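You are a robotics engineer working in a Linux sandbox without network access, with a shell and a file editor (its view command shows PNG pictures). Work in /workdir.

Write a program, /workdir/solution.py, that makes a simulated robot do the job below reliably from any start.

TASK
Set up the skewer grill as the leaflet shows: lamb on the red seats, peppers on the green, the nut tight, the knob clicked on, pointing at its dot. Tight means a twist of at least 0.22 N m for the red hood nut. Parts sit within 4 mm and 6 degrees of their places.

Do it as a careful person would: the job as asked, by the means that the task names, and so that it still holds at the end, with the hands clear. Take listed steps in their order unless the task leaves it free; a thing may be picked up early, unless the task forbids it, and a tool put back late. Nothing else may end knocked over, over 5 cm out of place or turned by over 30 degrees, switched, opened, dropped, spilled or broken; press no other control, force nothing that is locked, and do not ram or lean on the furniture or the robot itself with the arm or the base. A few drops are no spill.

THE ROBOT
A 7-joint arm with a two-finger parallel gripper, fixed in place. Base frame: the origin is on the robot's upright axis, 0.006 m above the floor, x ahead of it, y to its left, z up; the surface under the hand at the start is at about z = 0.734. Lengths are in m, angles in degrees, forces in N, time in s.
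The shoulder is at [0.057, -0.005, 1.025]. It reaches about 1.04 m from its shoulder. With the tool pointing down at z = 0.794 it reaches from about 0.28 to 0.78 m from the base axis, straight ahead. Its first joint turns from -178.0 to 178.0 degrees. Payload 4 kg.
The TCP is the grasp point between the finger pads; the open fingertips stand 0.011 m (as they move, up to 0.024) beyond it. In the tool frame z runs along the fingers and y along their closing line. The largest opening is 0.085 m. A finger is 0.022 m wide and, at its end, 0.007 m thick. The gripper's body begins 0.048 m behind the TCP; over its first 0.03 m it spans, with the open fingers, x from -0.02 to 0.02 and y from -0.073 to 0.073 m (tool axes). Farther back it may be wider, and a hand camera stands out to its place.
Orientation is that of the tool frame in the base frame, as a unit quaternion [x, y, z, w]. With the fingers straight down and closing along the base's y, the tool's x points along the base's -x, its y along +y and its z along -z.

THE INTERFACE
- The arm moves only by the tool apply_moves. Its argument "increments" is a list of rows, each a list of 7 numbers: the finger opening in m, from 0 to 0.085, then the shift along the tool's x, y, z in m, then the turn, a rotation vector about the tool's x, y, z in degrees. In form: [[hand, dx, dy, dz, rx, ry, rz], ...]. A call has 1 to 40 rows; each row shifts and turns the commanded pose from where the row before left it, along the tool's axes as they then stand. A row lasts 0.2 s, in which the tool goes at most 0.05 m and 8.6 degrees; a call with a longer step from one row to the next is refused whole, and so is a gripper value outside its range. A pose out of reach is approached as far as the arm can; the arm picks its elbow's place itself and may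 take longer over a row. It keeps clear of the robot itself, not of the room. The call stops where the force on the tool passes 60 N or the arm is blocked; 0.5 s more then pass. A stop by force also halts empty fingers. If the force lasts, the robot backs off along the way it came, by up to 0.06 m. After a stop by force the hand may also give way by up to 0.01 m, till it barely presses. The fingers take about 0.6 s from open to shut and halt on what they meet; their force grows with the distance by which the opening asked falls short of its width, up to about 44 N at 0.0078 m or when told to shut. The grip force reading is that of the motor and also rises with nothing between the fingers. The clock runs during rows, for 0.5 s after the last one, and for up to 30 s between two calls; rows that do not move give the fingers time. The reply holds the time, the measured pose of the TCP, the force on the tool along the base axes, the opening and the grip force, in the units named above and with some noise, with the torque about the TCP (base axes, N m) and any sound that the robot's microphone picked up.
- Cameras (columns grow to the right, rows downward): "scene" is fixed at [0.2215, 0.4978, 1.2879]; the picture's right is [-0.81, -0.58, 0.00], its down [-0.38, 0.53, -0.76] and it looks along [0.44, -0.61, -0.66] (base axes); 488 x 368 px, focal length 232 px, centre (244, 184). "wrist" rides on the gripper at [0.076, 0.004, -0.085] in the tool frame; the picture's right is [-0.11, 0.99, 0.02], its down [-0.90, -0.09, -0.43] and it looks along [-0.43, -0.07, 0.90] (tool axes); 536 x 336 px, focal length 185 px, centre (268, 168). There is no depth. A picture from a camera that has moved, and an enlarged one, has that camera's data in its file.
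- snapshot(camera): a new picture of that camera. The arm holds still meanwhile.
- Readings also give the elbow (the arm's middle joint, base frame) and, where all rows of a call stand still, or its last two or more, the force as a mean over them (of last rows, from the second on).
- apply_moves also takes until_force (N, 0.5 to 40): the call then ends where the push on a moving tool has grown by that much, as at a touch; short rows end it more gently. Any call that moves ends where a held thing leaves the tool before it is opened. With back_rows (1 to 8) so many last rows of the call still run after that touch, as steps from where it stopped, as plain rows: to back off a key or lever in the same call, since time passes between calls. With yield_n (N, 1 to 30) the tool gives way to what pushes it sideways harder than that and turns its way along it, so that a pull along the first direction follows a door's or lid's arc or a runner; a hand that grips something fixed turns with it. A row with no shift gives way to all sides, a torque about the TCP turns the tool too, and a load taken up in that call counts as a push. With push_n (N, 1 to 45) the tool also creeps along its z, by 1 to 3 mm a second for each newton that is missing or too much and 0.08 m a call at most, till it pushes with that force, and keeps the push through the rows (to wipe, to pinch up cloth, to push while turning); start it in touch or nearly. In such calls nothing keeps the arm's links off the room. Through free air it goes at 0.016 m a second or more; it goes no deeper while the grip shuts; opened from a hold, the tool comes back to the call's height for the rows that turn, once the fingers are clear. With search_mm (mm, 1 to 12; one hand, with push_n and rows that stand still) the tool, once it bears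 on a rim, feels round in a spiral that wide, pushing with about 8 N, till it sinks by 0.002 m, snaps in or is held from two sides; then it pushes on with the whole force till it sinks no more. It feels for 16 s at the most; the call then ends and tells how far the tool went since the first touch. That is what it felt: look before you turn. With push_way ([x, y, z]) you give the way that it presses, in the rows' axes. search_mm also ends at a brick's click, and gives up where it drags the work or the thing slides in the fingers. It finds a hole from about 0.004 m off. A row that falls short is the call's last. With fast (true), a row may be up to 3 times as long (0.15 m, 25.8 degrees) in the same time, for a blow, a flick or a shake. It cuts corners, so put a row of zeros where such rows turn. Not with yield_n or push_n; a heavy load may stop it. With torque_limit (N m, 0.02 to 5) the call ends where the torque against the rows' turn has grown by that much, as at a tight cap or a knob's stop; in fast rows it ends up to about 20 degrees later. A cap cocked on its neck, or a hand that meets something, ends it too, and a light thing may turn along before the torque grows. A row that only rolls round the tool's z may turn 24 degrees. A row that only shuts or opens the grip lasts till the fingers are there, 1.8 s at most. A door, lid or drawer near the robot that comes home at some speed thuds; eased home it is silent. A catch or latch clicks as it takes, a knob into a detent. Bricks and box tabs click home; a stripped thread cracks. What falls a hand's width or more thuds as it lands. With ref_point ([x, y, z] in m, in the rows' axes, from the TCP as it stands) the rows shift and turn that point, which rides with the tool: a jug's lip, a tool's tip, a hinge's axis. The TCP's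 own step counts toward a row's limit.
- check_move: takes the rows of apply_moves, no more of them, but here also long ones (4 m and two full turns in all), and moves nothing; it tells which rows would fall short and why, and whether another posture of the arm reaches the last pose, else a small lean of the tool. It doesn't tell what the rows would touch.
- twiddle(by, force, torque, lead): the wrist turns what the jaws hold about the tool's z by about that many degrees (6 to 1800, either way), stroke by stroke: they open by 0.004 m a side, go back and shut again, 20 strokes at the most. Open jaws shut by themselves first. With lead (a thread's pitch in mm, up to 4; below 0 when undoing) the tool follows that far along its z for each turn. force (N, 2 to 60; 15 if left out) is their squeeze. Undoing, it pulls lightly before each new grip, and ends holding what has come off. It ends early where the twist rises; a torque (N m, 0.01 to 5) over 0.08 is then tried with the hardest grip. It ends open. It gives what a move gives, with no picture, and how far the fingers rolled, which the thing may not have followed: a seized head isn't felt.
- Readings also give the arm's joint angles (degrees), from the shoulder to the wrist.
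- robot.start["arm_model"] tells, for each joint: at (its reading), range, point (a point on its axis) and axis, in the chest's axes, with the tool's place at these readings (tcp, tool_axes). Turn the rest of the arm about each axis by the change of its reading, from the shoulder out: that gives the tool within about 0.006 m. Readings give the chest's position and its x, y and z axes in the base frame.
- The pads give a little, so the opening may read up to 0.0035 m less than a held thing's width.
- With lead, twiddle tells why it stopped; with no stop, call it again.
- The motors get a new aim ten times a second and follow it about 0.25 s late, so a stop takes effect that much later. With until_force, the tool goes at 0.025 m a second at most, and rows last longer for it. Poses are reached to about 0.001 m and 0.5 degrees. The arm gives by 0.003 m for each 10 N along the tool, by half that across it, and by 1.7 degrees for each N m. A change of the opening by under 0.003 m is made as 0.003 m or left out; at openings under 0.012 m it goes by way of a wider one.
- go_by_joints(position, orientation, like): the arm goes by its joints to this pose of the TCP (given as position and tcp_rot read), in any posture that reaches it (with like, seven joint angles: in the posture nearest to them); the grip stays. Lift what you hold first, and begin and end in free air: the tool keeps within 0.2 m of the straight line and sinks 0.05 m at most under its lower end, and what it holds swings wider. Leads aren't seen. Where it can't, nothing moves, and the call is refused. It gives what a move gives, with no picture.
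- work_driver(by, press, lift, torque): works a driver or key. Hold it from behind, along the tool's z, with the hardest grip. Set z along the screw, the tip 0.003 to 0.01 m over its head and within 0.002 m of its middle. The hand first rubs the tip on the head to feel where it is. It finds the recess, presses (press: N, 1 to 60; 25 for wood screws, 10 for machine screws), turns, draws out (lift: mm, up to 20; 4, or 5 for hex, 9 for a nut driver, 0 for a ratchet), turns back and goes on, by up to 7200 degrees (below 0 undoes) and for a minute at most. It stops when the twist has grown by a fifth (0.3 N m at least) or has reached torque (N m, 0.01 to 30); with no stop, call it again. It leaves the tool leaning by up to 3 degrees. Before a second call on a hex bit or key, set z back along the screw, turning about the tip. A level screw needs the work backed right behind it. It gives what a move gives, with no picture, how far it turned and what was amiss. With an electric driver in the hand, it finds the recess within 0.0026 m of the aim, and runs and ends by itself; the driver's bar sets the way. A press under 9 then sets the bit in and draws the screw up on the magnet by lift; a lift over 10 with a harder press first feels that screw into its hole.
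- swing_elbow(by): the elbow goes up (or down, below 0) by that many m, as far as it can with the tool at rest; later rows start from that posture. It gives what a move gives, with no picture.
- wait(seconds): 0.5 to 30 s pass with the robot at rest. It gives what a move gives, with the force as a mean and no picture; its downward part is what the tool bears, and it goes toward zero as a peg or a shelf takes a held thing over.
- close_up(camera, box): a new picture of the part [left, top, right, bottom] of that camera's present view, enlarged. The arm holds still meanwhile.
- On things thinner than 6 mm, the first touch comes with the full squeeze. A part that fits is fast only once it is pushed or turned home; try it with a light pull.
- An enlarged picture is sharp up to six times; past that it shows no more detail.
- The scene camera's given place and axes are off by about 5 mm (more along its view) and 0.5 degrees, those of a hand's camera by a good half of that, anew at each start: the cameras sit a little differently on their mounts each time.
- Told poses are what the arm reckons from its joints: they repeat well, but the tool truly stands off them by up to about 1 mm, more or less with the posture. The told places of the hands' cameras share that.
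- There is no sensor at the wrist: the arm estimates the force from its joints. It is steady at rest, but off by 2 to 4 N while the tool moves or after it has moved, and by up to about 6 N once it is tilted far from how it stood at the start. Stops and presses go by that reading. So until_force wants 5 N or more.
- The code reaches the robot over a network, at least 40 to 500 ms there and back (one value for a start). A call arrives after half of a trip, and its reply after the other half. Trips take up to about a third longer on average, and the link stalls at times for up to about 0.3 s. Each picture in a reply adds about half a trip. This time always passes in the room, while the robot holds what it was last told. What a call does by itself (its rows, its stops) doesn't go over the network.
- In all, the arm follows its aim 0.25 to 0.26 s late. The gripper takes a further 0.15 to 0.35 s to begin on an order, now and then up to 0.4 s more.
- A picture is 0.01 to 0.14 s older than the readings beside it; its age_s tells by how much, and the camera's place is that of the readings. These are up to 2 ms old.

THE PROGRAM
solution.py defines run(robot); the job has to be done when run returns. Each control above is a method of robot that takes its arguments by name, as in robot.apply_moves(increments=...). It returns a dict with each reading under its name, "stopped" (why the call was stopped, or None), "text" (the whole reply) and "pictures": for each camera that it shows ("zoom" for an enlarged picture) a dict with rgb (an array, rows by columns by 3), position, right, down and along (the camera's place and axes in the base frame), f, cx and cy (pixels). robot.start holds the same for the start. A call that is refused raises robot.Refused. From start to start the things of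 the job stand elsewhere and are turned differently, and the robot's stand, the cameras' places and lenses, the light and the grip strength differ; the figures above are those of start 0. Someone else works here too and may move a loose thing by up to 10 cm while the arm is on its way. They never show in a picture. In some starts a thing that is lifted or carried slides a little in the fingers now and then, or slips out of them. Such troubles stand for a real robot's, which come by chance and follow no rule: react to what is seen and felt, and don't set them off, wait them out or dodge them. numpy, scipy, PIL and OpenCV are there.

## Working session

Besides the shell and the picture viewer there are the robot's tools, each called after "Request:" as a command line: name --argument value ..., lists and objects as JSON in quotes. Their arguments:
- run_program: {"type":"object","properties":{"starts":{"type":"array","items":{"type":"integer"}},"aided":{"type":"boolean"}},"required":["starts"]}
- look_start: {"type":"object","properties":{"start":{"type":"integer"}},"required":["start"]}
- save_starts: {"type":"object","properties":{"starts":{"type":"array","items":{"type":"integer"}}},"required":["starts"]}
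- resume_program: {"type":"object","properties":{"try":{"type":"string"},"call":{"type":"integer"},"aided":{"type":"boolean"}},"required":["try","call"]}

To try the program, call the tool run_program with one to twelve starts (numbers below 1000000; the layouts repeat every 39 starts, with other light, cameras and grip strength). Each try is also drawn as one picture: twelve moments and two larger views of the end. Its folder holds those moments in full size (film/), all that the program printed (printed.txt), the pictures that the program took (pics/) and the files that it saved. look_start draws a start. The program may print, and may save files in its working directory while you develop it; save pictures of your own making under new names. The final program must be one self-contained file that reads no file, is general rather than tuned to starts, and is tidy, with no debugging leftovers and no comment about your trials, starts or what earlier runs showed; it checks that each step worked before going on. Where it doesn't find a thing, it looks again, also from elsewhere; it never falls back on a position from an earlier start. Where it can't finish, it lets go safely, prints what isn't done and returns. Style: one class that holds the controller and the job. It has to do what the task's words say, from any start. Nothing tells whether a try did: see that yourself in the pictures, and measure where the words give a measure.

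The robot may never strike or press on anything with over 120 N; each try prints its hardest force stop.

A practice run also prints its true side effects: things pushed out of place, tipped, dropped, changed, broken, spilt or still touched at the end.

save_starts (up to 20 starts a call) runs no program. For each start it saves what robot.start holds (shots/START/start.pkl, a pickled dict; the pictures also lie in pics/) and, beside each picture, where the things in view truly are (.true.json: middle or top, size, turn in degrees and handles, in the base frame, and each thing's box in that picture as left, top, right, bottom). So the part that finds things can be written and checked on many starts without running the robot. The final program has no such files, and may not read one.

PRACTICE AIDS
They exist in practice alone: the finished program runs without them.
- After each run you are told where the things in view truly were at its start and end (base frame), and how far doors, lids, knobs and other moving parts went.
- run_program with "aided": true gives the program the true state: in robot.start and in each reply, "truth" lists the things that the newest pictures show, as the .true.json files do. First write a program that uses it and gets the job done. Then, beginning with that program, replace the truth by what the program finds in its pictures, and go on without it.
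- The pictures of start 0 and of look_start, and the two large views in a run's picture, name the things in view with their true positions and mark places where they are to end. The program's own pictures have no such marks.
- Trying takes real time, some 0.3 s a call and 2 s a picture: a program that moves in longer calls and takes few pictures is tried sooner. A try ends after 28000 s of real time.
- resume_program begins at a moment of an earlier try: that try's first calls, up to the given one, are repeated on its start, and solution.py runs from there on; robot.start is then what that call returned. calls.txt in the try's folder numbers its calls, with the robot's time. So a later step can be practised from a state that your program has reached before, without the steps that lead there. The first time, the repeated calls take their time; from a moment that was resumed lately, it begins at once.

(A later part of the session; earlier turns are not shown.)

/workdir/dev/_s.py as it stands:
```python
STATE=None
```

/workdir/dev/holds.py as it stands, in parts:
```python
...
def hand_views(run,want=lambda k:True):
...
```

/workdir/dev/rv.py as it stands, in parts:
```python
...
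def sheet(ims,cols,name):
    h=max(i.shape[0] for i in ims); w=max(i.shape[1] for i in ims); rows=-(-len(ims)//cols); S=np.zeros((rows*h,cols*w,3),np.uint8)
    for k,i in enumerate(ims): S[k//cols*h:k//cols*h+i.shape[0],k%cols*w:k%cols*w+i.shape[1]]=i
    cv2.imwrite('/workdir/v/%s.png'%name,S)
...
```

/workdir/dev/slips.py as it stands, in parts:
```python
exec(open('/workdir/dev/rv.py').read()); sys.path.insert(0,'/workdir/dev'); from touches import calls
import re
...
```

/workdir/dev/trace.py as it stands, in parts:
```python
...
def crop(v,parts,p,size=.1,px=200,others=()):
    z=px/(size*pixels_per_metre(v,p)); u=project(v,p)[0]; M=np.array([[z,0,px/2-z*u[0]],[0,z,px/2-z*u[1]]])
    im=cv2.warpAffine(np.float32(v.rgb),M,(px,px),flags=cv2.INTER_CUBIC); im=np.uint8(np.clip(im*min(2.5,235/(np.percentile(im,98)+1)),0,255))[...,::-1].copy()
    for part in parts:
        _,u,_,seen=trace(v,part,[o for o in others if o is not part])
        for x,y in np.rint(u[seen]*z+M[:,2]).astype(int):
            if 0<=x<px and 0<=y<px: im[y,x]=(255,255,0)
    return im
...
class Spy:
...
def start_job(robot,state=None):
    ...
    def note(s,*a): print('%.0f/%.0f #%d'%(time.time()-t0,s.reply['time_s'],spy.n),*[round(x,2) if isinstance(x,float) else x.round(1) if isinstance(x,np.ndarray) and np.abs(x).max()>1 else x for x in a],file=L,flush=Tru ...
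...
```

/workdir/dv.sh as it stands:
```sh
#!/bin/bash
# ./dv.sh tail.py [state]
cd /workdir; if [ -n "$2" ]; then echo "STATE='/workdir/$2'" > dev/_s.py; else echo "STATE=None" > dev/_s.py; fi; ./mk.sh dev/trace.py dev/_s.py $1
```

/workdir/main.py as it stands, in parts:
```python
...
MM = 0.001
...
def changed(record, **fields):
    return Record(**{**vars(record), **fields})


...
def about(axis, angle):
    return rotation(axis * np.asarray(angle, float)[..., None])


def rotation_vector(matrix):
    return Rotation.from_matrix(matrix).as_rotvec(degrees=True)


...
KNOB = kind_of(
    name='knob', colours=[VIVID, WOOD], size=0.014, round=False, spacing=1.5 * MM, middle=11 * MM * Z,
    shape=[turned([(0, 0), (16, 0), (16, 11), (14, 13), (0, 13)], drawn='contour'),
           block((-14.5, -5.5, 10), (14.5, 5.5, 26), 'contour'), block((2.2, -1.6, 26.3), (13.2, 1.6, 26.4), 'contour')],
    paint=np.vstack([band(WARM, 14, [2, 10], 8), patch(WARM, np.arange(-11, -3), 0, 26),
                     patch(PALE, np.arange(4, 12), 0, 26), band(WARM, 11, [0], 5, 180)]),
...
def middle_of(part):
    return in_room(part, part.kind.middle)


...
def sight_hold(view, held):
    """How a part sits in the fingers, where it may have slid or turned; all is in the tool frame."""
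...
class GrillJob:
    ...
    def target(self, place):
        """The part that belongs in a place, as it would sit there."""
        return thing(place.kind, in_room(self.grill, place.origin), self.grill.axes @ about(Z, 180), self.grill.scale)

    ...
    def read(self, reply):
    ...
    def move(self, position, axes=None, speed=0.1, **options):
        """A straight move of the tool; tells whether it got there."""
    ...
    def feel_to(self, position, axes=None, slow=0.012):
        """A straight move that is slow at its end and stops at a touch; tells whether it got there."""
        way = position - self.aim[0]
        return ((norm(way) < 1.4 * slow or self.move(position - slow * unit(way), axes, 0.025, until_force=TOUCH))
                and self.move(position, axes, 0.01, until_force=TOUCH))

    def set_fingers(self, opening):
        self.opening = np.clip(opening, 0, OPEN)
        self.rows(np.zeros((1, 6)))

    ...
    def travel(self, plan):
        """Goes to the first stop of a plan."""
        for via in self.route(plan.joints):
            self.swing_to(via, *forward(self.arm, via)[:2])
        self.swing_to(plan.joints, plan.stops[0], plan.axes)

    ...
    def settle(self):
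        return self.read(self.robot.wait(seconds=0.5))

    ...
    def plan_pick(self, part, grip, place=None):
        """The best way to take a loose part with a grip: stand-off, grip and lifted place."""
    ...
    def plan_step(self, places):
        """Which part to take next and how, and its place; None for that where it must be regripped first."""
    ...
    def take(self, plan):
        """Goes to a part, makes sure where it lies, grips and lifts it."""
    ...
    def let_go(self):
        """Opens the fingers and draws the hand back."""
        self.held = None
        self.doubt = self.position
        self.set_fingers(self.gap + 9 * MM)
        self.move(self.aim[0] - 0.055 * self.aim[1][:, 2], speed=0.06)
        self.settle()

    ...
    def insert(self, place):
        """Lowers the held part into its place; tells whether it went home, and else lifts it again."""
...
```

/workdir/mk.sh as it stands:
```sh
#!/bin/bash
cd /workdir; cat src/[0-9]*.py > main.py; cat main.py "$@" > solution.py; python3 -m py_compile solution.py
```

```bash
cd /workdir && ls runs/022_start63 | grep state | tr '\n' ' '; ls runs/022_start63 | grep -v -e state -e view -e fit; grep -h "PLAN knob" runs/0{19,20,21,22}_*/log.txt; for r in runs/0{19,20,21,22}_*; do echo $r; grep -A14 "PLAN knob" $r/log.txt | grep -e hold -e height -e searched -e snap -e sits | cut -c1-100; done | head -120
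```

```text
state0000.pkl state0089.pkl state0116.pkl state0143.pkl state0169.pkl state0196.pkl state0223.pkl state0251.pkl state0282.pkl state0318.pkl state0359.pkl state0401.pkl state0439.pkl state0476.pkl state0483.pkl state0531.pkl state0578.pkl state0595.pkl state0643.pkl state0707.pkl state0744.pkl state0771.pkl state0784.pkl state0822.pkl calls.txt
film
film.png
log.txt
pics
printed.txt
solution.py
texts.txt
1496/1336 #655 PLAN knob [0.716 0.349 0.758] 3.17 None [ 0.276  0.    -0.961]
1545/1390 #691 PLAN knob [0.547 0.307 0.759] -1.35 [0.127 0.    0.03 ] [-0.469  0.    -0.883]
1641/1510 #772 PLAN knob [0.547 0.307 0.758] -4.11 [0.127 0.    0.03 ] [-0.469  0.    -0.883]
2117/1799 #885 PLAN knob [0.469 0.285 0.759] 2.8 None [-0.  0. -1.]
2164/1858 #922 PLAN knob [0.468 0.285 0.759] 2.42 None [-0.  0. -1.]
2211/1917 #960 PLAN knob [0.47  0.285 0.758] 2.97 None [-0.  0. -1.]
2257/1978 #997 PLAN knob [0.468 0.285 0.758] 2.67 None [-0.  0. -1.]
2300/2035 #1034 PLAN knob [0.468 0.286 0.759] 2.69 None [-0.  0. -1.]
2345/2093 #1071 PLAN knob [0.469 0.285 0.758] 2.69 None [-0.  0. -1.]
2394/2151 #1108 PLAN knob [0.468 0.286 0.759] 2.42 None [-0.  0. -1.]
1778/1362 #688 PLAN knob [0.527 0.421 0.751] 1.01 [0.127 0.    0.03 ] [-0.669  0.    -0.743]
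1881/1490 #768 PLAN knob [0.409 0.399 0.754] -1.2 [0.127 0.    0.03 ] [-0.669  0.    -0.743]
1811/1467 #868 PLAN knob [0.629 0.384 0.758] -6.66 [0.127 0.    0.03 ] [-0.407  0.    -0.914]
1772/1451 #775 PLAN knob [0.662 0.177 0.753] 6.62 None [ 0.342  0.    -0.94 ]
1823/1508 #814 PLAN knob [0.502 0.317 0.757] -2.71 [0.127 0.    0.03 ] [-0.669  0.    -0.743]
1876/1579 #861 PLAN knob [0.502 0.317 0.758] -2.69 [0.127 0.    0.03 ] [-0.53   0.    -0.848]
1732/1416 #789 PLAN knob [0.466 0.323 0.746] 0.03 [0.127 0.    0.03 ] [-0.669  0.    -0.743]
1494/1239 #727 PLAN knob [0.566 0.452 0.751] -7.23 [0.127 0.    0.03 ] [-0.342  0.    -0.94 ]
1875/1678 #1087 PLAN knob [0.716 0.35  0.759] 3.37 [0.127 0.    0.03 ] [-0.669  0.    -0.743]
1368/1120 #717 PLAN knob [0.585 0.449 0.758] -7.58 [0.127 0.    0.03 ] [-0.53   0.    -0.848]
1529/1279 #784 PLAN knob [0.697 0.283 0.741] -2.87 [0.127 0.    0.03 ] [-0.407  0.    -0.914]
1527/1269 #766 PLAN knob [0.728 0.283 0.746] -1.62 [0.127 0.    0.03 ] [-0.407  0.    -0.914]
1925/1769 #1107 PLAN knob [0.767 0.131 0.74 ] 3.8 None [ 0.342  0.    -0.94 ]
1985/1833 #1150 PLAN knob [0.568 0.24  0.75 ] -7.3 [0.127 0.    0.03 ] [-0.407  0.    -0.914]
runs/019_start0
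runs/020_start1
runs/020_start11
1513/1357 #667 hold 0.75 [0.329 0.196 0.683] [-0.22  -0.746  0.162]
1564/1417 #705 hold 0.68 [ 0.17   0.32  -0.705] [-0.32  -0.805 -0.247]
1622/1484 #753 sits knob 0.06 [-0.007  0.036  0.217] 1.61
1660/1538 #785 hold 0.86 [0.248 0.218 0.196] [-0.484  0.935 -0.037]
1685/1561 #793 hold 0.82 [ 0.175  0.091 -0.022] [-0.189  0.916  0.104]
1694/1569 #797 height 8.59
1751/1589 #799 searched 2.01
1872/1629 #805 hold 0.82 [ 0.168  0.019 -0.16 ] [-0.105  0.4   -0.093]
2136/1827 #898 hold 0.8 [0.544 0.004 0.26 ] [0.329 0.594 0.021]
2182/1883 #936 hold 0.82 [0.198 0.106 0.51 ] [ 0.201 -0.675  0.181]
2230/1947 #973 hold 0.79 [0.33  0.13  0.081] [0.142 0.594 0.397]
2274/2004 #1010 hold 0.79 [0.155 0.047 0.328] [0.301 0.011 0.224]
2318/2062 #1047 hold 0.79 [-0.113  0.125  0.519] [ 0.127 -0.899  0.428]
2364/2120 #1084 hold 0.82 [-0.086  0.066  0.188] [ 0.245 -0.442  0.16 ]
2412/2177 #1122 hold 0.78 [ 0.639 -0.012  0.293] [0.495 0.997 0.227]
runs/021_start17
1798/1388 #700 hold 0.82 [-0.363 -0.233 -0.249] [ 1.  -0.3 -0.4]
1898/1516 #781 hold 0.82 [ 0.  -0.2  1.1] [-0.816  0.781  0.956]
runs/021_start20
runs/021_start35
1831/1494 #882 hold 0.84 [-0.287 -0.089  0.702] [-0.   2.  -0.3]
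1840/1501 #886 hold 0.75 [-0.092 -0.008  0.227] [-0.28   0.369 -0.248]
1855/1509 #892 height 1.18
   call 894 apply_moves {'heard': 'snap'} F [-6.6, -5.7, 21.3]
1873/1517 #898 sits knob 0.67 [ 0.124 -0.943 -0.461] 1.17
runs/021_start8
1789/1473 #788 hold 0.64 [-0.636  0.192  0.049] [ 0.139 -0.537 -0.454]
1855/1550 #843 sits knob 0.07 [-1.7 -0.2 -0.4] 1.62
1894/1603 #873 hold 0.83 [ 0.002  0.038 -0.208] [ 0.4  3.2 -0.4]
1907/1613 #877 hold 0.8 [-0.028 -0.034  0.085] [0.055 0.204 0.305]
1917/1620 #882 height 11.97
1937/1627 #884 searched 2.76
   call 886 apply_moves {'heard': 'snap'} F [-2.0, -2.2, 22.0]
1956/1636 #890 sits knob 0.56 [-0.164 -0.069  0.66 ] 1.47
runs/021_start9
1754/1443 #804 hold 0.85 [-0.535  0.094  0.232] [ 0.2  2.  -0.4]
1782/1463 #810 hold 0.84 [-0.193  0.022  0.193] [ 0.22  -0.07  -0.076]
1794/1472 #817 height 10.74
1808/1476 #819 searched 2.97
   call 822 apply_moves {'heard': 'snap'} F [3.3, -4.7, 30.6]
1835/1487 #826 sits knob 0.67 [-0.2  1.2  1.1] 1.12
runs/022_start40
1511/1263 #740 hold 0.78 [-1.  -0.5 -0.5] [-0.487  0.469 -0.716]
1532/1283 #745 hold 0.82 [ 0.757 -0.075 -0.175] [0.5 2.6 0.5]
1545/1291 #750 height 2.52
   call 754 apply_moves {'heard': 'snap'} F [-12.3, -4.3, 44.3]
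1574/1304 #758 sits knob 0.69 [ 0.3 -0.8  1.1] 0.6
runs/022_start50
1893/1699 #1102 hold 0.8 [-0.248  0.694  0.614] [-0.9  1.   1.2]
1909/1713 #1108 hold 0.7 [ 0.428 -0.05   0.811] [-0.4  2.5  0.7]
1921/1721 #1113 height 1.97
   call 1117 apply_moves {'heard': 'snap'} F [-8.2, 0.7, 46.0]
1954/1733 #1121 sits knob 0.54 [ 0.974 -0.24   0.527] 3.09
runs/022_start59
1382/1140 #728 hold 0.83 [-0.3 -0.5  1.1] [ 0.7  1.3 -0.8]
1388/1144 #731 hold 0.72 [ 0.096 -0.067  0.112] [-0.2  1.  -0.6]
1396/1151 #738 height 8.91
1413/1156 #740 searched 1.5
   call 743 apply_moves {'heard': 'snap'} F [-7.1, -0.2, 31.4]
1432/1166 #747 sits knob 0.76 [-0.3 -1.1 -0.5] 0.82
runs/022_start63
1548/1306 #798 hold 0.84 [-0.391 -0.099  0.441] [ 0.3  1.1 -0.2]
1573/1327 #804 hold 0.71 [ 0.88  -0.211  0.179] [-0.1  2.1  0.6]
1582/1333 #809 height 8.81
1611/1343 #811 searched 1.6
   call 814 apply_moves {'heard': 'snap'} F [-1.9, 0.1, 31.1]
1635/1353 #818 sits knob 0.76 [-0.681  0.555 -0.187] 2.04
runs/022_start67
1542/1288 #780 hold 0.82 [-0.591 -0.026  0.363] [0.255 0.63  0.398]
1564/1306 #787 hold 0.8 [-0.315  0.208  0.28 ] [-0.103 -0.48  -0.1  ]
1572/1311 #791 height 10.92
1591/1318 #793 searched 2.16
   call 795 apply_moves {'heard': 'snap'} F [-2.3, 0.0, 21.3]
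1608/1326 #799 sits knob 0.76 [-0.501 -0.562  0.603] 0.34
runs/022_start76
1946/1792 #1119 hold 0.68 [-0.551 -0.036 -0.197] [-0.288 -0.628  0.729]
2001/1853 #1163 hold 0.78 [-0.667 -0.007  0.39 ] [0.  1.1 0.4]
2013/1864 #1167 hold 0.75 [-0.424  0.191  0.306] [-0.273 -0.219  0.809]
2022/1870 #1171 height 11.13
2038/1876 #1173 searched 2.13
   call 1175 apply_moves {'heard': 'snap'} F [-5.5, -1.5, 21.8]
2054/1884 #1179 sits knob 0.72 [-0.435 -0.771  0.863] 2.23
```

```bash
cd /workdir && cat > dev/t_knob.py <<'E'

def run(robot):
    j,L=start_job(robot,STATE)
    def truth(tag):
        r=robot.snapshot(camera='scene')
        r2=robot.snapshot(camera='wrist')
        seen={}
        for t in (r.get('truth') or [],r2.get('truth') or []):
            t=[x for v in t.values() for x in (v if isinstance(v,list) else [v])] if isinstance(t,dict) else t
            for x in t:
                s=str(x)
                if 'knob' in s or 'grill' in s: print('   TRUTH',tag,s[:330],file=L,flush=True)
    try:
        place=j.places[-1]; j.places=[place]
        KNOB.grips[:]=KNOB.grips[:6]
        tg=j.target; off=[12]
        j.target=lambda p: changed(tg(p),axes=about(Z,off[0])@tg(p).axes)
        j.save=lambda:0
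        plan=j.plan_step([place]); j.note('PLAN',plan.hold.axes[:,2]); j.take(plan)
        j.note('insert',j.insert(place)); j.let_go(); place.done=True; truth('clicked')
        plan=j.plan_pick(j.target(place),KNOB.grips[2],place)
        if not np.isfinite(plan.cost): plan=j.plan_pick(j.target(place),KNOB.grips[3],place)
        j.travel(plan); j.set_fingers(.025); j.feel_to(plan.stops[1]); j.set_fingers(0); j.settle()
        j.move(j.aim[0],about(Z,-12)@j.aim[1],torque_limit=0.15); j.settle(); j.let_go(); truth('turned')
        j.set_fingers(.025); j.move(plan.stops[0],plan.axes); j.feel_to(plan.stops[1]); j.set_fingers(0); j.settle()
        for i in range(8):
            j.move(j.aim[0]+2*MM*Z); j.settle(); j.note('pull',j.position,j.reply['force'],j.reply['torque'])
        truth('pulled')
        j.feel_to(plan.stops[1]); j.let_go(); truth('end')
    except BaseException: traceback.print_exc(file=L)
    L.close()
E
./dv.sh dev/t_knob.py runs/022_start63/state0089.pkl; sed -n 86,92p runs/022_start63/calls.txt
```

```text
86 127.8 s close_up
87 128.0 s close_up
88 128.2 s close_up
89 128.4 s close_up
90 162.1 s go_by_joints
91 163.3 s apply_moves
92 163.5 s close_up
```

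Request:
resume_program --try "022_start63" --call 89 --aided true

```text
start 63: the program ran to its end; ended at 230 s after 76 calls; force stops 0; side effects: none; picture: runs/023_start63/film.png
truly, at the start (base frame, m): skewer grill middle [0.529, 0.044, 0.848], turned -81.0 degrees; drip cup middle [0.436, 0.37, 0.757], turned -57.0 degrees; drip cup middle [0.438, 0.291, 0.757], turned -152.0 degrees; drip cup middle [0.479, 0.22, 0.757], turned 9.0 degrees; drip cup middle [0.573, 0.374, 0.757], turned -147.0 degrees; drip cup middle [0.542, 0.319, 0.757], turned 29.0 degrees; drip cup middle [0.565, 0.232, 0.757], turned 173.0 degrees; lamb skewer middle [0.709, -0.069, 0.748], turned 50.0 degrees; pepper skewer middle [0.73, -0.189, 0.75], turned -148.0 degrees; lamb skewer middle [0.649, -0.142, 0.818], turned -78.0 degrees; pepper skewer middle [0.637, -0.303, 0.758], turned -178.0 degrees; lamb skewer middle [0.658, -0.187, 0.818], turned -78.0 degrees; pepper skewer middle [0.769, -0.257, 0.753], turned -4.0 degrees; heater guard middle [0.771, 0.365, 0.798], turned 57.0 degrees; grill hood middle [0.436, -0.198, 0.756], turned 150.0 degrees; red hood nut middle [0.612, 0.267, 0.752], turned 51.0 degrees
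truly, at the end (base frame, m): skewer grill middle [0.527, 0.044, 0.848], turned -81.0 degrees; drip cup middle [0.436, 0.37, 0.757], turned -57.0 degrees; drip cup middle [0.438, 0.291, 0.757], turned -152.0 degrees; drip cup middle [0.479, 0.22, 0.757], turned 9.0 degrees; drip cup middle [0.573, 0.374, 0.757], turned -147.0 degrees; drip cup middle [0.542, 0.319, 0.757], turned 29.0 degrees; lamb skewer middle [0.709, -0.069, 0.748], turned 50.0 degrees; pepper skewer middle [0.73, -0.189, 0.75], turned -148.0 degrees; lamb skewer middle [0.649, -0.142, 0.818], turned -78.0 degrees; pepper skewer middle [0.637, -0.303, 0.758], turned -178.0 degrees; lamb skewer middle [0.658, -0.187, 0.818], turned -78.0 degrees; pepper skewer middle [0.769, -0.257, 0.753], turned -4.0 degrees; heater guard middle [0.771, 0.365, 0.798], turned 57.0 degrees; grill hood middle [0.436, -0.198, 0.756], turned 150.0 degrees; orange timer knob middle [0.424, 0.027, 0.776], turned -69.0 degrees; skewer board middle [0.535, -0.239, 0.75], turned -78.0 degrees
```

```bash
cd /workdir && cut -c1-330 runs/023_start63/log.txt; ./tx 023_start63 115 150 | cut -c1-330
```

```text
1/128 #89 PLAN [-0.  0. -1.]
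8/138 #95 pregrasp 0.74 0.79 [ 0.023  0.136 -0.191]
17/150 #102 hold 0.75 [ 0.136 -0.19   0.133] [ 0.338  0.42  -0.445]
27/160 #107 hold 0.74 [ 0.306 -0.098  0.115] [ 0.1  1.4 -0.4]
29/160 #109 grill 0.52 365 [0.458 0.224 0.   ]
   call 112 apply_moves {'stopped': 'touch'} F [-0.7, -1.3, 0.9]
33/166 #112 height 10.0
   call 113 apply_moves {'stopped': 'stopped in row 6: it sank and bears again, or is held from two sides; the commanded pose is now the measured one', 'the tool went since the first touch': [0.0004, 0.0003, -0.0077]} F [-0.7, -1.4, 2.0]
   call 114 apply_moves {'stopped': 'touch'} F [-0.4, -0.6, 1.9]
37/170 #114 searched 2.11
   call 117 apply_moves {'heard': 'snap'} F [-6.3, -3.2, 32.0]
43/176 #117 insert True
   TRUTH clicked {'name': 'skewer grill', 'centre': [0.529, 0.044, 0.848], 'size': [0.202, 0.255, 0.235], 'yaw': -81.0, 'tilt': 0, 'foot_top_z': [0.731, 0.965]}
   TRUTH clicked {'name': 'grill hood', 'centre': [0.436, -0.198, 0.756], 'size': [0.181, 0.181, 0.031], 'yaw': 150.0, 'tilt': 0, 'foot_top_z': [0.741, 0.772]}
   TRUTH clicked {'name': 'skewer grill', 'centre': [0.529, 0.044, 0.848], 'size': [0.202, 0.255, 0.235], 'yaw': -81.0, 'tilt': 0, 'foot_top_z': [0.731, 0.965]}
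   TRUTH clicked {'name': 'grill hood', 'centre': [0.436, -0.198, 0.756], 'size': [0.181, 0.181, 0.031], 'yaw': 150.0, 'tilt': 0, 'foot_top_z': [0.741, 0.772]}
   TRUTH clicked {'name': 'orange timer knob', 'centre': [0.427, 0.028, 0.776], 'size': [0.033, 0.033, 0.026], 'yaw': -70.0, 'tilt': 0, 'foot_top_z': [0.763, 0.789]}
   call 127 apply_moves {'stopped': 'stopped in row 2: the torque grew by the amount asked; the commanded pose is now the measured one'} F [-0.6, 0.0, 0.0]
   TRUTH turned {'name': 'skewer grill', 'centre': [0.529, 0.044, 0.848], 'size': [0.202, 0.255, 0.235], 'yaw': -81.0, 'tilt': 0, 'foot_top_z': [0.731, 0.965]}
   TRUTH turned {'name': 'grill hood', 'centre': [0.436, -0.198, 0.756], 'size': [0.181, 0.181, 0.031], 'yaw': 150.0, 'tilt': 0, 'foot_top_z': [0.741, 0.772]}
   TRUTH turned {'name': 'orange timer knob', 'centre': [0.427, 0.027, 0.776], 'size': [0.033, 0.033, 0.026], 'yaw': -70.0, 'tilt': 0, 'foot_top_z': [0.763, 0.789]}
   TRUTH turned {'name': 'skewer grill', 'centre': [0.529, 0.044, 0.848], 'size': [0.202, 0.255, 0.235], 'yaw': -81.0, 'tilt': 0, 'foot_top_z': [0.731, 0.965]}
   TRUTH turned {'name': 'grill hood', 'centre': [0.436, -0.198, 0.756], 'size': [0.181, 0.181, 0.031], 'yaw': 150.0, 'tilt': 0, 'foot_top_z': [0.741, 0.772]}
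   TRUTH turned {'name': 'orange timer knob', 'centre': [0.427, 0.027, 0.776], 'size': [0.033, 0.033, 0.026], 'yaw': -70.0, 'tilt': 0, 'foot_top_z': [0.763, 0.789]}
67/208 #139 pull [0.428 0.029 0.801] [-0.2, 0.5, -2.0] [0.1, 0.12, -0.1]
69/210 #141 pull [0.428 0.028 0.801] [0.6, -1.0, -8.0] [0.18, 0.23, -0.11]
71/212 #143 pull [0.428 0.028 0.803] [2.9, -0.5, -11.7] [0.12, 0.47, -0.14]
73/214 #145 pull [0.428 0.028 0.804] [2.3, -0.3, -11.5] [0.04, 0.45, -0.13]
76/216 #147 pull [0.428 0.028 0.807] [1.4, 0.4, -11.8] [-0.02, 0.46, -0.1]
78/218 #149 pull [0.428 0.028 0.809] [1.2, -0.4, -11.3] [0.0, 0.5, -0.13]
81/220 #151 pull [0.428 0.029 0.81 ] [2.1, -1.2, -12.7] [0.08, 0.63, -0.07]
83/222 #153 pull [0.428 0.028 0.813] [3.2, 0.4, -13.6] [-0.08, 0.65, -0.01]
   TRUTH pulled {'name': 'skewer grill', 'centre': [0.533, 0.045, 0.854], 'size': [0.202, 0.255, 0.235], 'yaw': -81.0, 'tilt': 3, 'foot_top_z': [0.73, 0.978]}
   TRUTH pulled {'name': 'grill hood', 'centre': [0.436, -0.198, 0.756], 'size': [0.181, 0.181, 0.031], 'yaw': 150.0, 'tilt': 0, 'foot_top_z': [0.741, 0.772]}
   TRUTH pulled {'name': 'orange timer knob', 'centre': [0.427, 0.027, 0.788], 'size': [0.033, 0.033, 0.026], 'yaw': -69.0, 'tilt': 3, 'foot_top_z': [0.774, 0.802]}
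   TRUTH pulled {'name': 'skewer grill', 'centre': [0.533, 0.045, 0.854], 'size': [0.202, 0.255, 0.235], 'yaw': -81.0, 'tilt': 3, 'foot_top_z': [0.73, 0.978]}
   TRUTH pulled {'name': 'grill hood', 'centre': [0.436, -0.198, 0.756], 'size': [0.181, 0.181, 0.031], 'yaw': 150.0, 'tilt': 0, 'foot_top_z': [0.741, 0.772]}
   TRUTH pulled {'name': 'orange timer knob', 'centre': [0.427, 0.027, 0.788], 'size': [0.033, 0.033, 0.026], 'yaw': -69.0, 'tilt': 3, 'foot_top_z': [0.774, 0.802]}
   call 154 apply_moves {'stopped': 'touch'} F [-3.6, 0.1, -4.0]
   TRUTH end {'name': 'skewer grill', 'centre': [0.527, 0.044, 0.848], 'size': [0.202, 0.255, 0.235], 'yaw': -81.0, 'tilt': 0, 'foot_top_z': [0.731, 0.965]}
   TRUTH end {'name': 'grill hood', 'centre': [0.436, -0.198, 0.756], 'size': [0.181, 0.181, 0.031], 'yaw': 150.0, 'tilt': 0, 'foot_top_z': [0.741, 0.772]}
   TRUTH end {'name': 'orange timer knob', 'centre': [0.424, 0.027, 0.776], 'size': [0.033, 0.033, 0.026], 'yaw': -69.0, 'tilt': 0, 'foot_top_z': [0.763, 0.789]}
   TRUTH end {'name': 'skewer grill', 'centre': [0.527, 0.044, 0.848], 'size': [0.202, 0.255, 0.235], 'yaw': -81.0, 'tilt': 0, 'foot_top_z': [0.731, 0.965]}
   TRUTH end {'name': 'grill hood', 'centre': [0.436, -0.198, 0.756], 'size': [0.181, 0.181, 0.031], 'yaw': 150.0, 'tilt': 0, 'foot_top_z': [0.741, 0.772]}
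   TRUTH end {'name': 'orange timer knob', 'centre': [0.424, 0.027, 0.776], 'size': [0.033, 0.033, 0.026], 'yaw': -69.0, 'tilt': 0, 'foot_top_z': [0.763, 0.789]}
115 mv {(6, [0.0, 0.0, 0.0, 0.0, 0.0, 0.0, 0.0]), 'push_n': 14, 'push_way': [0.02049942813253982, -0.007201457860414231, 0.9997639283605525]} time_s: 171.9 position: [0.4273, 0.0281, 0.8018] force: [-2.3, -1.1, 14.1] torque: [0.04, 0.37, 0.0] gap: 0.0124 force: 48.4 
116 mv {(6, [0.0, 0.0, 0.0, 0.0, 0.0, 0.0, 0.0]), 'push_n': 22, 'push_way': [0.018177843129113167, -0.005586628417578175, 0.9998191614497581]} time_s: 173.7 position: [0.4272, 0.0281, 0.8017] force: [-4.3, -1.9, 24.1] torque: [0.07, 0.42, 0.0] gap: 0.0124 force: 49.1 
117 mv {(6, [0.0, 0.0, 0.0, 0.0, 0.0, 0.0, 0.0]), 'push_n': 32, 'push_way': [0.019795976159193582, -0.0032486813520909764, 0.9997987624504127]} time_s: 175.5 position: [0.4271, 0.0279, 0.8007] force: [-6.3, -3.2, 32.0] torque: [0.1, 0.66, -0.08] gap: 0.0124 force: 48.4 heard: snap 
118 mv {(1, [0.0214, 0.0, 0.0, 0.0, 0.0, 0.0, 0.0])} time_s: 177.4 position: [0.4271, 0.0279, 0.8007] force: [0.6, -0.5, 0.5] torque: [0.1, 0.23, -0.08] gap: 0.0212 force: 0.0 
119 mv {(5, [0.0214, -0.0, -0.0, -0.011, 0.0, 0.0, 0.0])} time_s: 179.0 position: [0.4264, 0.0268, 0.8437] force: [-0.2, -0.4, -1.3] torque: [0.26, 0.12, 0.08] gap: 0.0212 force: 0.0 
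120 wait {'seconds': 0.5} time_s: 180.1 position: [0.4262, 0.0271, 0.8431] force: [-0.4, -0.2, -1.5] torque: [0.23, 0.09, 0.08] gap: 0.0212 force: 0.1 
121 go_by_joints {'position': [0.4276582152654307, 0.027795666509847883, 0.8646574005670963]} time_s: 181.7 position: [0.4277, 0.0276, 0.8646] force: [-0.8, -0.8, -0.6] torque: [0.17, 0.02, 0.14] gap: 0.0212 force: 0.0 
122 mv {(1, [0.025, 0.0, 0.0, 0.0, 0.0, 0.0, 0.0])} time_s: 183.1 position: [0.4277, 0.0277, 0.8645] force: [-0.7, -0.7, -0.3] torque: [0.16, 0.02, 0.14] gap: 0.0253 force: 0.0 
123 mv {(11, [0.025, -0.0, -0.0, 0.0048, 0.0, 0.0, 0.0]), 'until_force': 6} time_s: 185.9 position: [0.4274, 0.0277, 0.8116] force: [-0.5, 0.3, 1.6] torque: [-0.03, 0.0, 0.06] gap: 0.0253 force: 0.1 
124 mv {(7, [0.025, 0.0, 0.0, 0.0017, 0.0, 0.0, 0.0]), 'until_force': 6} time_s: 187.9 position: [0.4276, 0.0277, 0.8] force: [-0.3, 0.3, 2.7] torque: [-0.04, -0.03, 0.02] gap: 0.0253 force: 0.0 
125 mv {(1, [0.0, 0.0, 0.0, 0.0, 0.0, 0.0, 0.0])} time_s: 189.1 position: [0.4276, 0.0279, 0.8004] force: [-0.4, 0.2, 1.7] torque: [0.09, -0.04, -0.01] gap: 0.0124 force: 49.0 
126 wait {'seconds': 0.5} time_s: 190.3 position: [0.4276, 0.0279, 0.8004] force: [-0.2, 0.3, 1.8] torque: [0.11, -0.02, -0.03] gap: 0.0124 force: 48.7 
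127 mv {(3, [0.0, 0.0, 0.0, 0.0, 0.0, -0.0, 4.0]), 'torque_limit': 0.15} time_s: 191.2 position: [0.4276, 0.0278, 0.8004] force: [-0.6, 0.0, 0.0] torque: [0.18, 0.02, -0.1] gap: 0.0124 force: 49.0 stopped in row 2: the torque grew by the amount asked; the commanded pose is now the measured one 
128 wait {'seconds': 0.5} time_s: 192.3 position: [0.4276, 0.0278, 0.8004] force: [-0.8, -0.5, -0.1] torque: [0.17, 0.02, -0.12] gap: 0.0124 force: 48.6 
129 mv {(1, [0.0214, 0.0, 0.0, 0.0, 0.0, 0.0, 0.0])} time_s: 193.6 position: [0.4276, 0.0278, 0.8004] force: [-0.9, -0.6, 0.0] torque: [0.19, 0.04, -0.07] gap: 0.0212 force: 0.1 
130 mv {(5, [0.0214, -0.0, -0.0, -0.011, 0.0, 0.0, 0.0])} time_s: 195.2 position: [0.4278, 0.0282, 0.8559] force: [-1.1, -1.7, -2.2] torque: [0.51, -0.15, -0.01] gap: 0.0212 force: 0.0 
131 wait {'seconds': 0.5} time_s: 196.3 position: [0.4276, 0.0282, 0.8556] force: [-1.0, -1.6, -2.3] torque: [0.47, -0.14, 0.0] gap: 0.0212 force: 0.1 
132 mv {(1, [0.025, 0.0, 0.0, 0.0, 0.0, 0.0, 0.0])} time_s: 198.0 position: [0.4276, 0.0282, 0.8556] force: [-1.1, -1.6, -2.0] torque: [0.49, -0.16, -0.01] gap: 0.0253 force: 0.1 
133 mv {(1, [0.025, 0.0, 0.0002, -0.0092, 0.2767, -0.0151, -0.9733])} time_s: 198.8 position: [0.4279, 0.0272, 0.8646] force: [-0.3, 0.0, -1.1] torque: [0.17, -0.14, -0.01] gap: 0.0253 force: 0.1 
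134 mv {(11, [0.025, -0.0, -0.0, 0.0048, 0.0, 0.0, 0.0]), 'until_force': 6} time_s: 201.7 position: [0.4273, 0.028, 0.8113] force: [-0.9, -1.5, 2.1] torque: [0.35, 0.0, -0.01] gap: 0.0253 force: 0.0 
135 mv {(7, [0.025, 0.0, 0.0, 0.0017, 0.0, 0.0, 0.0]), 'until_force': 6} time_s: 203.7 position: [0.4277, 0.0281, 0.8002] force: [-0.6, -1.3, 1.2] torque: [0.25, 0.07, 0.0] gap: 0.0253 force: 0.0 
136 mv {(1, [0.0, 0.0, 0.0, 0.0, 0.0, 0.0, 0.0])} time_s: 204.9 position: [0.428, 0.0279, 0.8005] force: [-1.2, 2.0, 2.6] torque: [0.12, 0.08, -0.11] gap: 0.0124 force: 48.3 
137 wait {'seconds': 0.5} time_s: 206.0 position: [0.428, 0.0279, 0.8005] force: [-1.1, 2.5, 2.4] torque: [0.13, 0.1, -0.1] gap: 0.0124 force: 49.0 
138 mv {(1, [0.0, -0.0, 0.0, -0.002, 0.0, 0.0, 0.0])} time_s: 206.9 position: [0.428, 0.0279, 0.8005] force: [-0.1, 1.2, -1.5] torque: [0.11, 0.12, -0.1] gap: 0.0124 force: 49.4 
139 wait {'seconds': 0.5} time_s: 208.0 position: [0.428, 0.0279, 0.8005] force: [-0.2, 0.5, -2.0] torque: [0.1, 0.12, -0.1] gap: 0.0124 force: 48.9 
140 mv {(1, [0.0, -0.0, 0.0, -0.002, 0.0, 0.0, 0.0])} time_s: 208.8 position: [0.4281, 0.0277, 0.8007] force: [0.6, -0.3, -7.2] torque: [0.1, 0.11, -0.1] gap: 0.0124 force: 49.2 
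141 wait {'seconds': 0.5} time_s: 209.9 position: [0.4283, 0.0277, 0.8011] force: [0.6, -1.0, -8.0] torque: [0.18, 0.23, -0.11] gap: 0.0124 force: 48.5 
142 mv {(1, [0.0, -0.0, 0.0, -0.002, 0.0, 0.0, 0.0])} time_s: 210.8 position: [0.4286, 0.0279, 0.8024] force: [2.9, -0.1, -11.2] torque: [0.07, 0.5, -0.12] gap: 0.0124 force: 48.8 
143 wait {'seconds': 0.5} time_s: 211.9 position: [0.4287, 0.0278, 0.8025] force: [2.9, -0.5, -11.7] torque: [0.12, 0.47, -0.14] gap: 0.0124 force: 48.6 
144 mv {(1, [0.0, -0.0, 0.0, -0.002, 0.0, 0.0, 0.0])} time_s: 212.7 position: [0.4283, 0.0273, 0.8041] force: [2.1, -0.2, -11.6] torque: [0.02, 0.46, -0.1] gap: 0.0124 force: 48.7 
145 wait {'seconds': 0.5} time_s: 213.9 position: [0.4283, 0.0273, 0.8041] force: [2.3, -0.3, -11.5] torque: [0.04, 0.45, -0.13] gap: 0.0124 force: 48.6 
146 mv {(1, [0.0, -0.0, 0.0, -0.002, 0.0, 0.0, 0.0])} time_s: 214.7 position: [0.4288, 0.0275, 0.8061] force: [1.5, 0.1, -11.8] torque: [0.01, 0.46, -0.12] gap: 0.0124 force: 49.1 
147 wait {'seconds': 0.5} time_s: 215.8 position: [0.4288, 0.0275, 0.8062] force: [1.4, 0.4, -11.8] torque: [-0.02, 0.46, -0.1] gap: 0.0124 force: 48.5 
148 mv {(1, [0.0, -0.0, 0.0, -0.002, 0.0, 0.0, 0.0])} time_s: 216.6 position: [0.4283, 0.0276, 0.8084] force: [1.5, -0.2, -11.3] torque: [0.02, 0.54, -0.08] gap: 0.0124 force: 48.9 
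149 wait {'seconds': 0.5} time_s: 217.9 position: [0.4282, 0.0278, 0.8086] force: [1.2, -0.4, -11.3] torque: [0.0, 0.5, -0.13] gap: 0.0124 force: 48.4 
150 mv {(1, [0.0, -0.0, 0.0, -0.002, 0.0, 0.0, 0.0])} time_s: 218.7 position: [0.428, 0.0279, 0.8099] force: [2.3, -0.9, -12.8] torque: [0.04, 0.66, -0.07] gap: 0.0124 force: 48.5 
```

```bash
cd /workdir && cat dev/holds.py; ./tx 020_start11 797 804 | cut -c1-300; cat src/20_pictures.py
```

```text
# hand views of runs with the planned hold: for run,n,view,hold,logged in hand_views(run)
import re
def hand_views(run,want=lambda k:True):
    j=job(run,1); hold=None
    for l in open('/workdir/runs/%s/log.txt'%run):
        w=l.split()
        if len(w)<4: continue
        v=[float(x) for x in re.findall(r'-?\d+\.\d*(?:e-?\d+)?',l)]
        if w[2]=='PLAN':
            kind=[k for k in PARTS if k.name.split()[0]==w[3]][0]; hold=None; n0=int(w[1][1:])
            if want(kind):
                for f in sorted(glob.glob('/workdir/runs/%s/fit*_0.pkl'%run)):
                    if n0+8<int(f[-10:-6])<n0+40:
                        o=Up(f).load()[2]
                        if o and hasattr(o[-1],'grip') and o[-1].kind is kind: hold=holding(o[-1],o[-1].grip); break
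                if hold is None or norm(hold.axes[:,2]-v[-3:])>.02:
                    hold=min((holding(thing(kind,0,0,j.grill.scale),g) for g in kind.grips),key=lambda h:norm(h.axes[:,2]-v[-3:]))
        if w[2]=='hold' and hold:
            n=int(w[1][1:]); vw=read_view('/workdir/runs/%s/view%04d.pkl'%(run,n))
            yield n,changed(vw,eye=j.camera.eye,axes=j.camera.axes),hold,v
797 mv {(6, [0.0, 0.001, 0.0001, 0.0017, 0.0, 0.0, 0.0]), 'until_force': 6} time_s: 1569.2 position: [0.4778, 0.0615, 0.8251] force: [-1.8, 0.0, 1.5] torque: [-0.14, 0.0, -0.18] gap: 0.0112 force: 46.8 stopped in row 6: the force on the tool changed by as much as was asked; the commanded pose now li
798 mv {(3, [0.0, 0.0, 0.0, 0.0, 0.0, 0.0, 0.0]), 'push_n': 10, 'search_mm': 4, 'push_way': [0.49446798614021203, 0.010573209068952892, 0.8691315308584929]} time_s: 1587.1 position: [0.4779, 0.0613, 0.8182] force: [-2.6, 4.8, 8.0] torque: [-0.14, 0.29, -0.17] gap: 0.0112 force: 46.0 the tool went si
799 mv {(5, [0.0, 0.0009, -0.0, 0.0015, -0.179, -0.0003, -0.5686]), 'until_force': 6} time_s: 1588.8 position: [0.4776, 0.0611, 0.8184] force: [-1.5, 3.8, 4.0] torque: [-0.32, 0.08, -0.29] gap: 0.0112 force: 46.8 stopped in row 3: the force on the tool changed by as much as was asked; the commanded 
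800 mv {(3, [0.0, 0.0, 0.0, 0.0, 0.0, 0.0, 0.0]), 'push_n': 30, 'search_mm': 2, 'push_way': [0.5025247929890609, 0.00891075377675865, 0.8645168771622863]} time_s: 1606.1 position: [0.4783, 0.0613, 0.8182] force: [-3.5, 5.5, 8.2] torque: [-0.14, 0.43, -0.14] gap: 0.0115 force: 46.7 the tool went sinc
801 mv {(3, [0.0, 0.0, 0.0, 0.0, 0.0, 0.0, 0.0]), 'push_n': 45, 'search_mm': 2, 'push_way': [0.4916197459558367, 0.0075879871574931375, 0.8707769219709584]} time_s: 1623.2 position: [0.4777, 0.0617, 0.8179] force: [-2.6, -1.5, 11.6] torque: [-0.26, 0.01, -0.38] gap: 0.0115 force: 46.6 the tool went 
802 mv {(4, [0.0, -0.0032, -0.0001, -0.0056, -0.2389, 0.0295, -0.2872])} time_s: 1624.9 position: [0.4761, 0.0639, 0.8403] force: [0.3, 0.8, 2.7] torque: [-0.16, 0.26, -0.26] gap: 0.0115 force: 46.9 
803 go_by_joints {'position': [0.4780055020357292, 0.06086772980563854, 0.847910834788801]} time_s: 1627.1 position: [0.4782, 0.0608, 0.848] force: [-0.7, 0.5, 1.4] torque: [-0.04, 0.05, -0.27] gap: 0.0112 force: 46.9 
804 wait {'seconds': 0.5} time_s: 1628.6 position: [0.4781, 0.0609, 0.8477] force: [-0.6, 0.5, 1.3] torque: [-0.04, 0.05, -0.27] gap: 0.0112 force: 46.6 

# ---------------------------------------------------------------- pictures

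def project(view, points):
    """Pixel (column, row) and depth of points."""
    local = (points - view.eye) @ view.axes
    depth = np.maximum(local[..., 2], 0.005)
    return view.middle + view.f * local[..., :2] / depth[..., None], depth


def corrected(view, errors):
    """A view whose camera is set right for the errors: its own shift (mm) and turn, and the joints' zeros."""
    turned, shift = arm_error(view.lines, errors[6:])
    return changed(view, eye=turned @ (view.told_eye + view.told_axes @ errors[:3] * MM) + shift,
                   axes=turned @ view.told_axes @ rotation(errors[3:6]))


def view_of(picture, lines):
    return Record(rgb=picture['rgb'], f=picture['f'], lines=lines,
                  middle=np.array([picture['cx'], picture['cy']]) - 0.5, told_eye=np.array(picture['position']),
                  told_axes=np.array([picture[key] for key in ('right', 'down', 'along')]).T)


def cropped(view, points):
    """The part of a view that holds the points."""
    pixels, size = project(view, points)[0].astype(int), np.array(view.free.shape[::-1])
    low, high = np.clip(pixels.min(0), 0, size - 16), np.clip(pixels.max(0), 16, size)
    return changed(view, middle=view.middle - low, fields={}, **{
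        name: getattr(view, name)[low[1]:high[1], low[0]:high[0]].copy() for name in ('rgb', 'edges', 'colours', 'free')})


def outside_balls(view, centres, radii):
    """Mask of the pixels that no ball covers."""
    mask = np.pad(np.ones(np.subtract(view.rgb.shape[:2], 2), np.uint8), 1)
    ways = centres - view.eye
    rims = centres[:, None] + (direction(np.arange(0, 360, 30)) @ transposed(frame(ways))) * radii[:, None, None]
    pixels, depth = project(view, rims)
    for polygon in pixels[depth.min(1) > 0.01]:
        cv2.fillConvexPoly(mask, np.round(polygon).astype(np.int32), 0)
    return mask


def joined(tiles, axis):
    """Tiles put side by side, their exposures matched at the seams."""
    gains = [1.0]
    for a, b in itertools.pairwise(tiles):
        gains.append(gains[-1] * np.median((np.take(a, [-2, -1], axis).mean((axis, 2)) + 1)
                                           / (np.take(b, [0, 1], axis).mean((axis, 2)) + 1)))
    return np.concatenate([tile * np.float32(gain / max(gains)) for tile, gain in zip(tiles, gains)], axis)


def sample(image, pixels):
    """Values of an image between its pixels; zero outside."""
    flat = pixels.reshape(-1, 2).astype(np.float32)
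    padded = np.pad(flat, ((0, 256 - len(flat) % 256), (0, 0))).reshape(-1, 256, 2)
    values = cv2.remap(image, padded, None, cv2.INTER_LINEAR).reshape((-1,) + image.shape[2:])
    return values[:len(flat)].reshape(pixels.shape[:-1] + image.shape[2:])


def edge_field(rgb, blur):
    """Edges as vectors: twice their normal's angle, and their squared slope against the noise."""
    smooth = cv2.GaussianBlur(np.sqrt(np.float32(rgb) / 255 + np.float32(0.03)), (0, 0), blur)
    dx, dy = (cv2.Scharr(smooth, cv2.CV_32F, *order, scale=1 / 32) for order in ((1, 0), (0, 1)))
    field = np.dstack([np.sum(dx * dx - dy * dy, -1), np.sum(2 * dx * dy, -1)])
    return field / np.float32(9 * np.percentile(norm(field[::4, ::4]), 35) + (0.004 / blur) ** 2)


def soft_edges(view, blur, pixels):
    """Edge directions at pixels, blurred by so many of them; of about unit length wherever an edge is distinct."""
    level = max(round(2 * np.log2(blur)), 0)
    blur, step = 2 ** (level / 2), 2 ** (max(level - 1, 0) // 2)
    if level not in view.fields:
        field = view.edges if blur < 2 else edge_field(view.rgb, blur / 2)[::step, ::step]
        power = norm(field)
        field = field / (power + 1 + 0.3 * cv2.blur(power, (int(5 * blur / step) | 1,) * 2))[..., None]
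        field = cv2.GaussianBlur(field, (0, 0), 0.6 * blur / step) * view.free[::step, ::step, None]
        view.fields[level] = np.int16(field * 1e4)
    return sample(view.fields[level], pixels / step) / np.float32(1e4)


def ramp(value, zero, one):
    return np.clip((value - zero) / (one - zero), 0, 1)


def hue_and_chroma(rgb):
    red, green, blue = np.moveaxis(rgb / rgb.sum(-1, keepdims=True), -1, 0)
    a, b = red - (green + blue) / 2, (green - blue) * 0.866
    return np.degrees(np.arctan2(b, a)), np.hypot(a, b)


def palette_of(view, table_points):
    """The colour cast, taken from the grey table, and the colour of the wooden board."""
    pixels = project(view, table_points)[0]
    rgb = sample(cv2.blur(np.float32(view.rgb), (3, 3)), pixels)[sample(view.free, pixels) > 0.9] + 3
    rgb = rgb[rgb.max(1) <= max(250, np.percentile(rgb.max(1), 50))]
    white = np.median(rgb / rgb.mean(1, keepdims=True), 0)
    hue, chroma = hue_and_chroma(rgb / white)
    wooden = (chroma > 0.1) & (hue > 0) & (hue < 55)
    return Record(white=white, wood_hue=float(np.median(np.append(hue[wooden], 28))),
                  wood_chroma=float(np.median(np.append(chroma[wooden], 0.18))))


def classify(rgb, palette):
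    """How well each pixel fits each of the colours GREEN to DARK, from 0 to 255."""
    rgb = (cv2.GaussianBlur(np.float32(rgb), (0, 0), 0.8) + 3) / palette.white
    hue, chroma = hue_and_chroma(rgb)
    light = rgb.mean(-1) / np.percentile(rgb.mean(-1), 70)
    tinted, from_wood = ramp(chroma, 0.05, 0.12), hue - palette.wood_hue
    vivid = ramp(chroma - palette.wood_chroma, 0.03, 0.11) * ramp(np.abs(hue - 15), 55, 45)
    green = tinted * ramp(np.abs(hue - 120), 55, 40)
    red = np.maximum(tinted * ramp(from_wood, -6, -13) * ramp(hue, -55, -40), vivid * ramp(hue, 32, 24))
    fits = [green, red, np.maximum(green, red), vivid * ramp(hue, 25, 33), vivid,
            ramp(chroma, 0.08, 0.22) * ramp(np.abs(hue - 20), 45, 30),
            tinted * (1 - vivid) * ramp(np.abs(from_wood), 13, 7),
            ramp(chroma, 0.2, 0.06) * ramp(light, 0.2, 0.4), ramp(light, 0.8, 0.3)]
    return np.dstack([cv2.GaussianBlur(np.uint8(255 * fit), (0, 0), 0.8) for fit in fits])
```

```bash
cd /workdir && cat > /tmp/k1.py <<'E'
exec(open('/workdir/dev/rv.py').read()); exec(open('/workdir/dev/holds.py').read())
ims=[]
for run in '021_start35 021_start8 021_start9 022_start40 022_start50 022_start59 022_start63 022_start67 022_start76'.split():
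    n,v,hold,_=list(hand_views(run,lambda k:k is KNOB))[-1]
    # true planned hold from the grill fit that follows
    out=[]
    for s in (0,-4,4,-9,9,-16,16):
        h=sight_hold(v,changed(hold,axes=hold.axes@about(Z,s)))
        r=rotation_vector(hold.axes.T@h.axes); out.append('%5.1f/%.2f'%(r[2],h.score))
        if s==0: ims.append(crop(v,[h],middle_of(h),.06,260))
    print(run,n,' '.join(out),flush=True)
sheet(ims,5,'a')
E
python /tmp/k1.py
```

```text
021_start35 886  -1.9/0.72  -4.2/0.70   1.9/0.72  -5.9/0.68   6.2/0.67  -9.4/0.61  14.3/0.65
021_start8 877   0.4/0.80  -4.6/0.78   4.2/0.77  -9.0/0.78   6.5/0.76 -16.9/0.75  14.8/0.72
021_start9 810   1.3/0.85  -2.0/0.82   2.9/0.85  -9.8/0.85   9.1/0.83 -14.1/0.81  16.9/0.82
022_start40 745   0.0/0.83   0.3/0.82   0.9/0.81  -2.1/0.82   1.5/0.80   0.0/0.82  -0.2/0.82
022_start50 1108   0.1/0.75  -4.8/0.68   1.8/0.64  -9.4/0.67   8.6/0.65 -15.3/0.64  14.9/0.64
022_start59 731   1.1/0.71  -5.7/0.70   2.9/0.72 -11.5/0.67   5.1/0.71 -16.2/0.68  14.6/0.43
022_start63 804  -1.7/0.76  -6.6/0.80   1.0/0.73  -8.7/0.80   3.9/0.69 -15.8/0.81  -0.8/0.75
022_start67 787  -0.0/0.81  -4.6/0.82   2.6/0.79  -8.3/0.82   5.5/0.80 -13.3/0.75  14.7/0.69
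022_start76 1167  -2.6/0.77  -5.1/0.74   0.4/0.76  -7.6/0.72   3.4/0.74  -6.4/0.73  13.0/0.65
```

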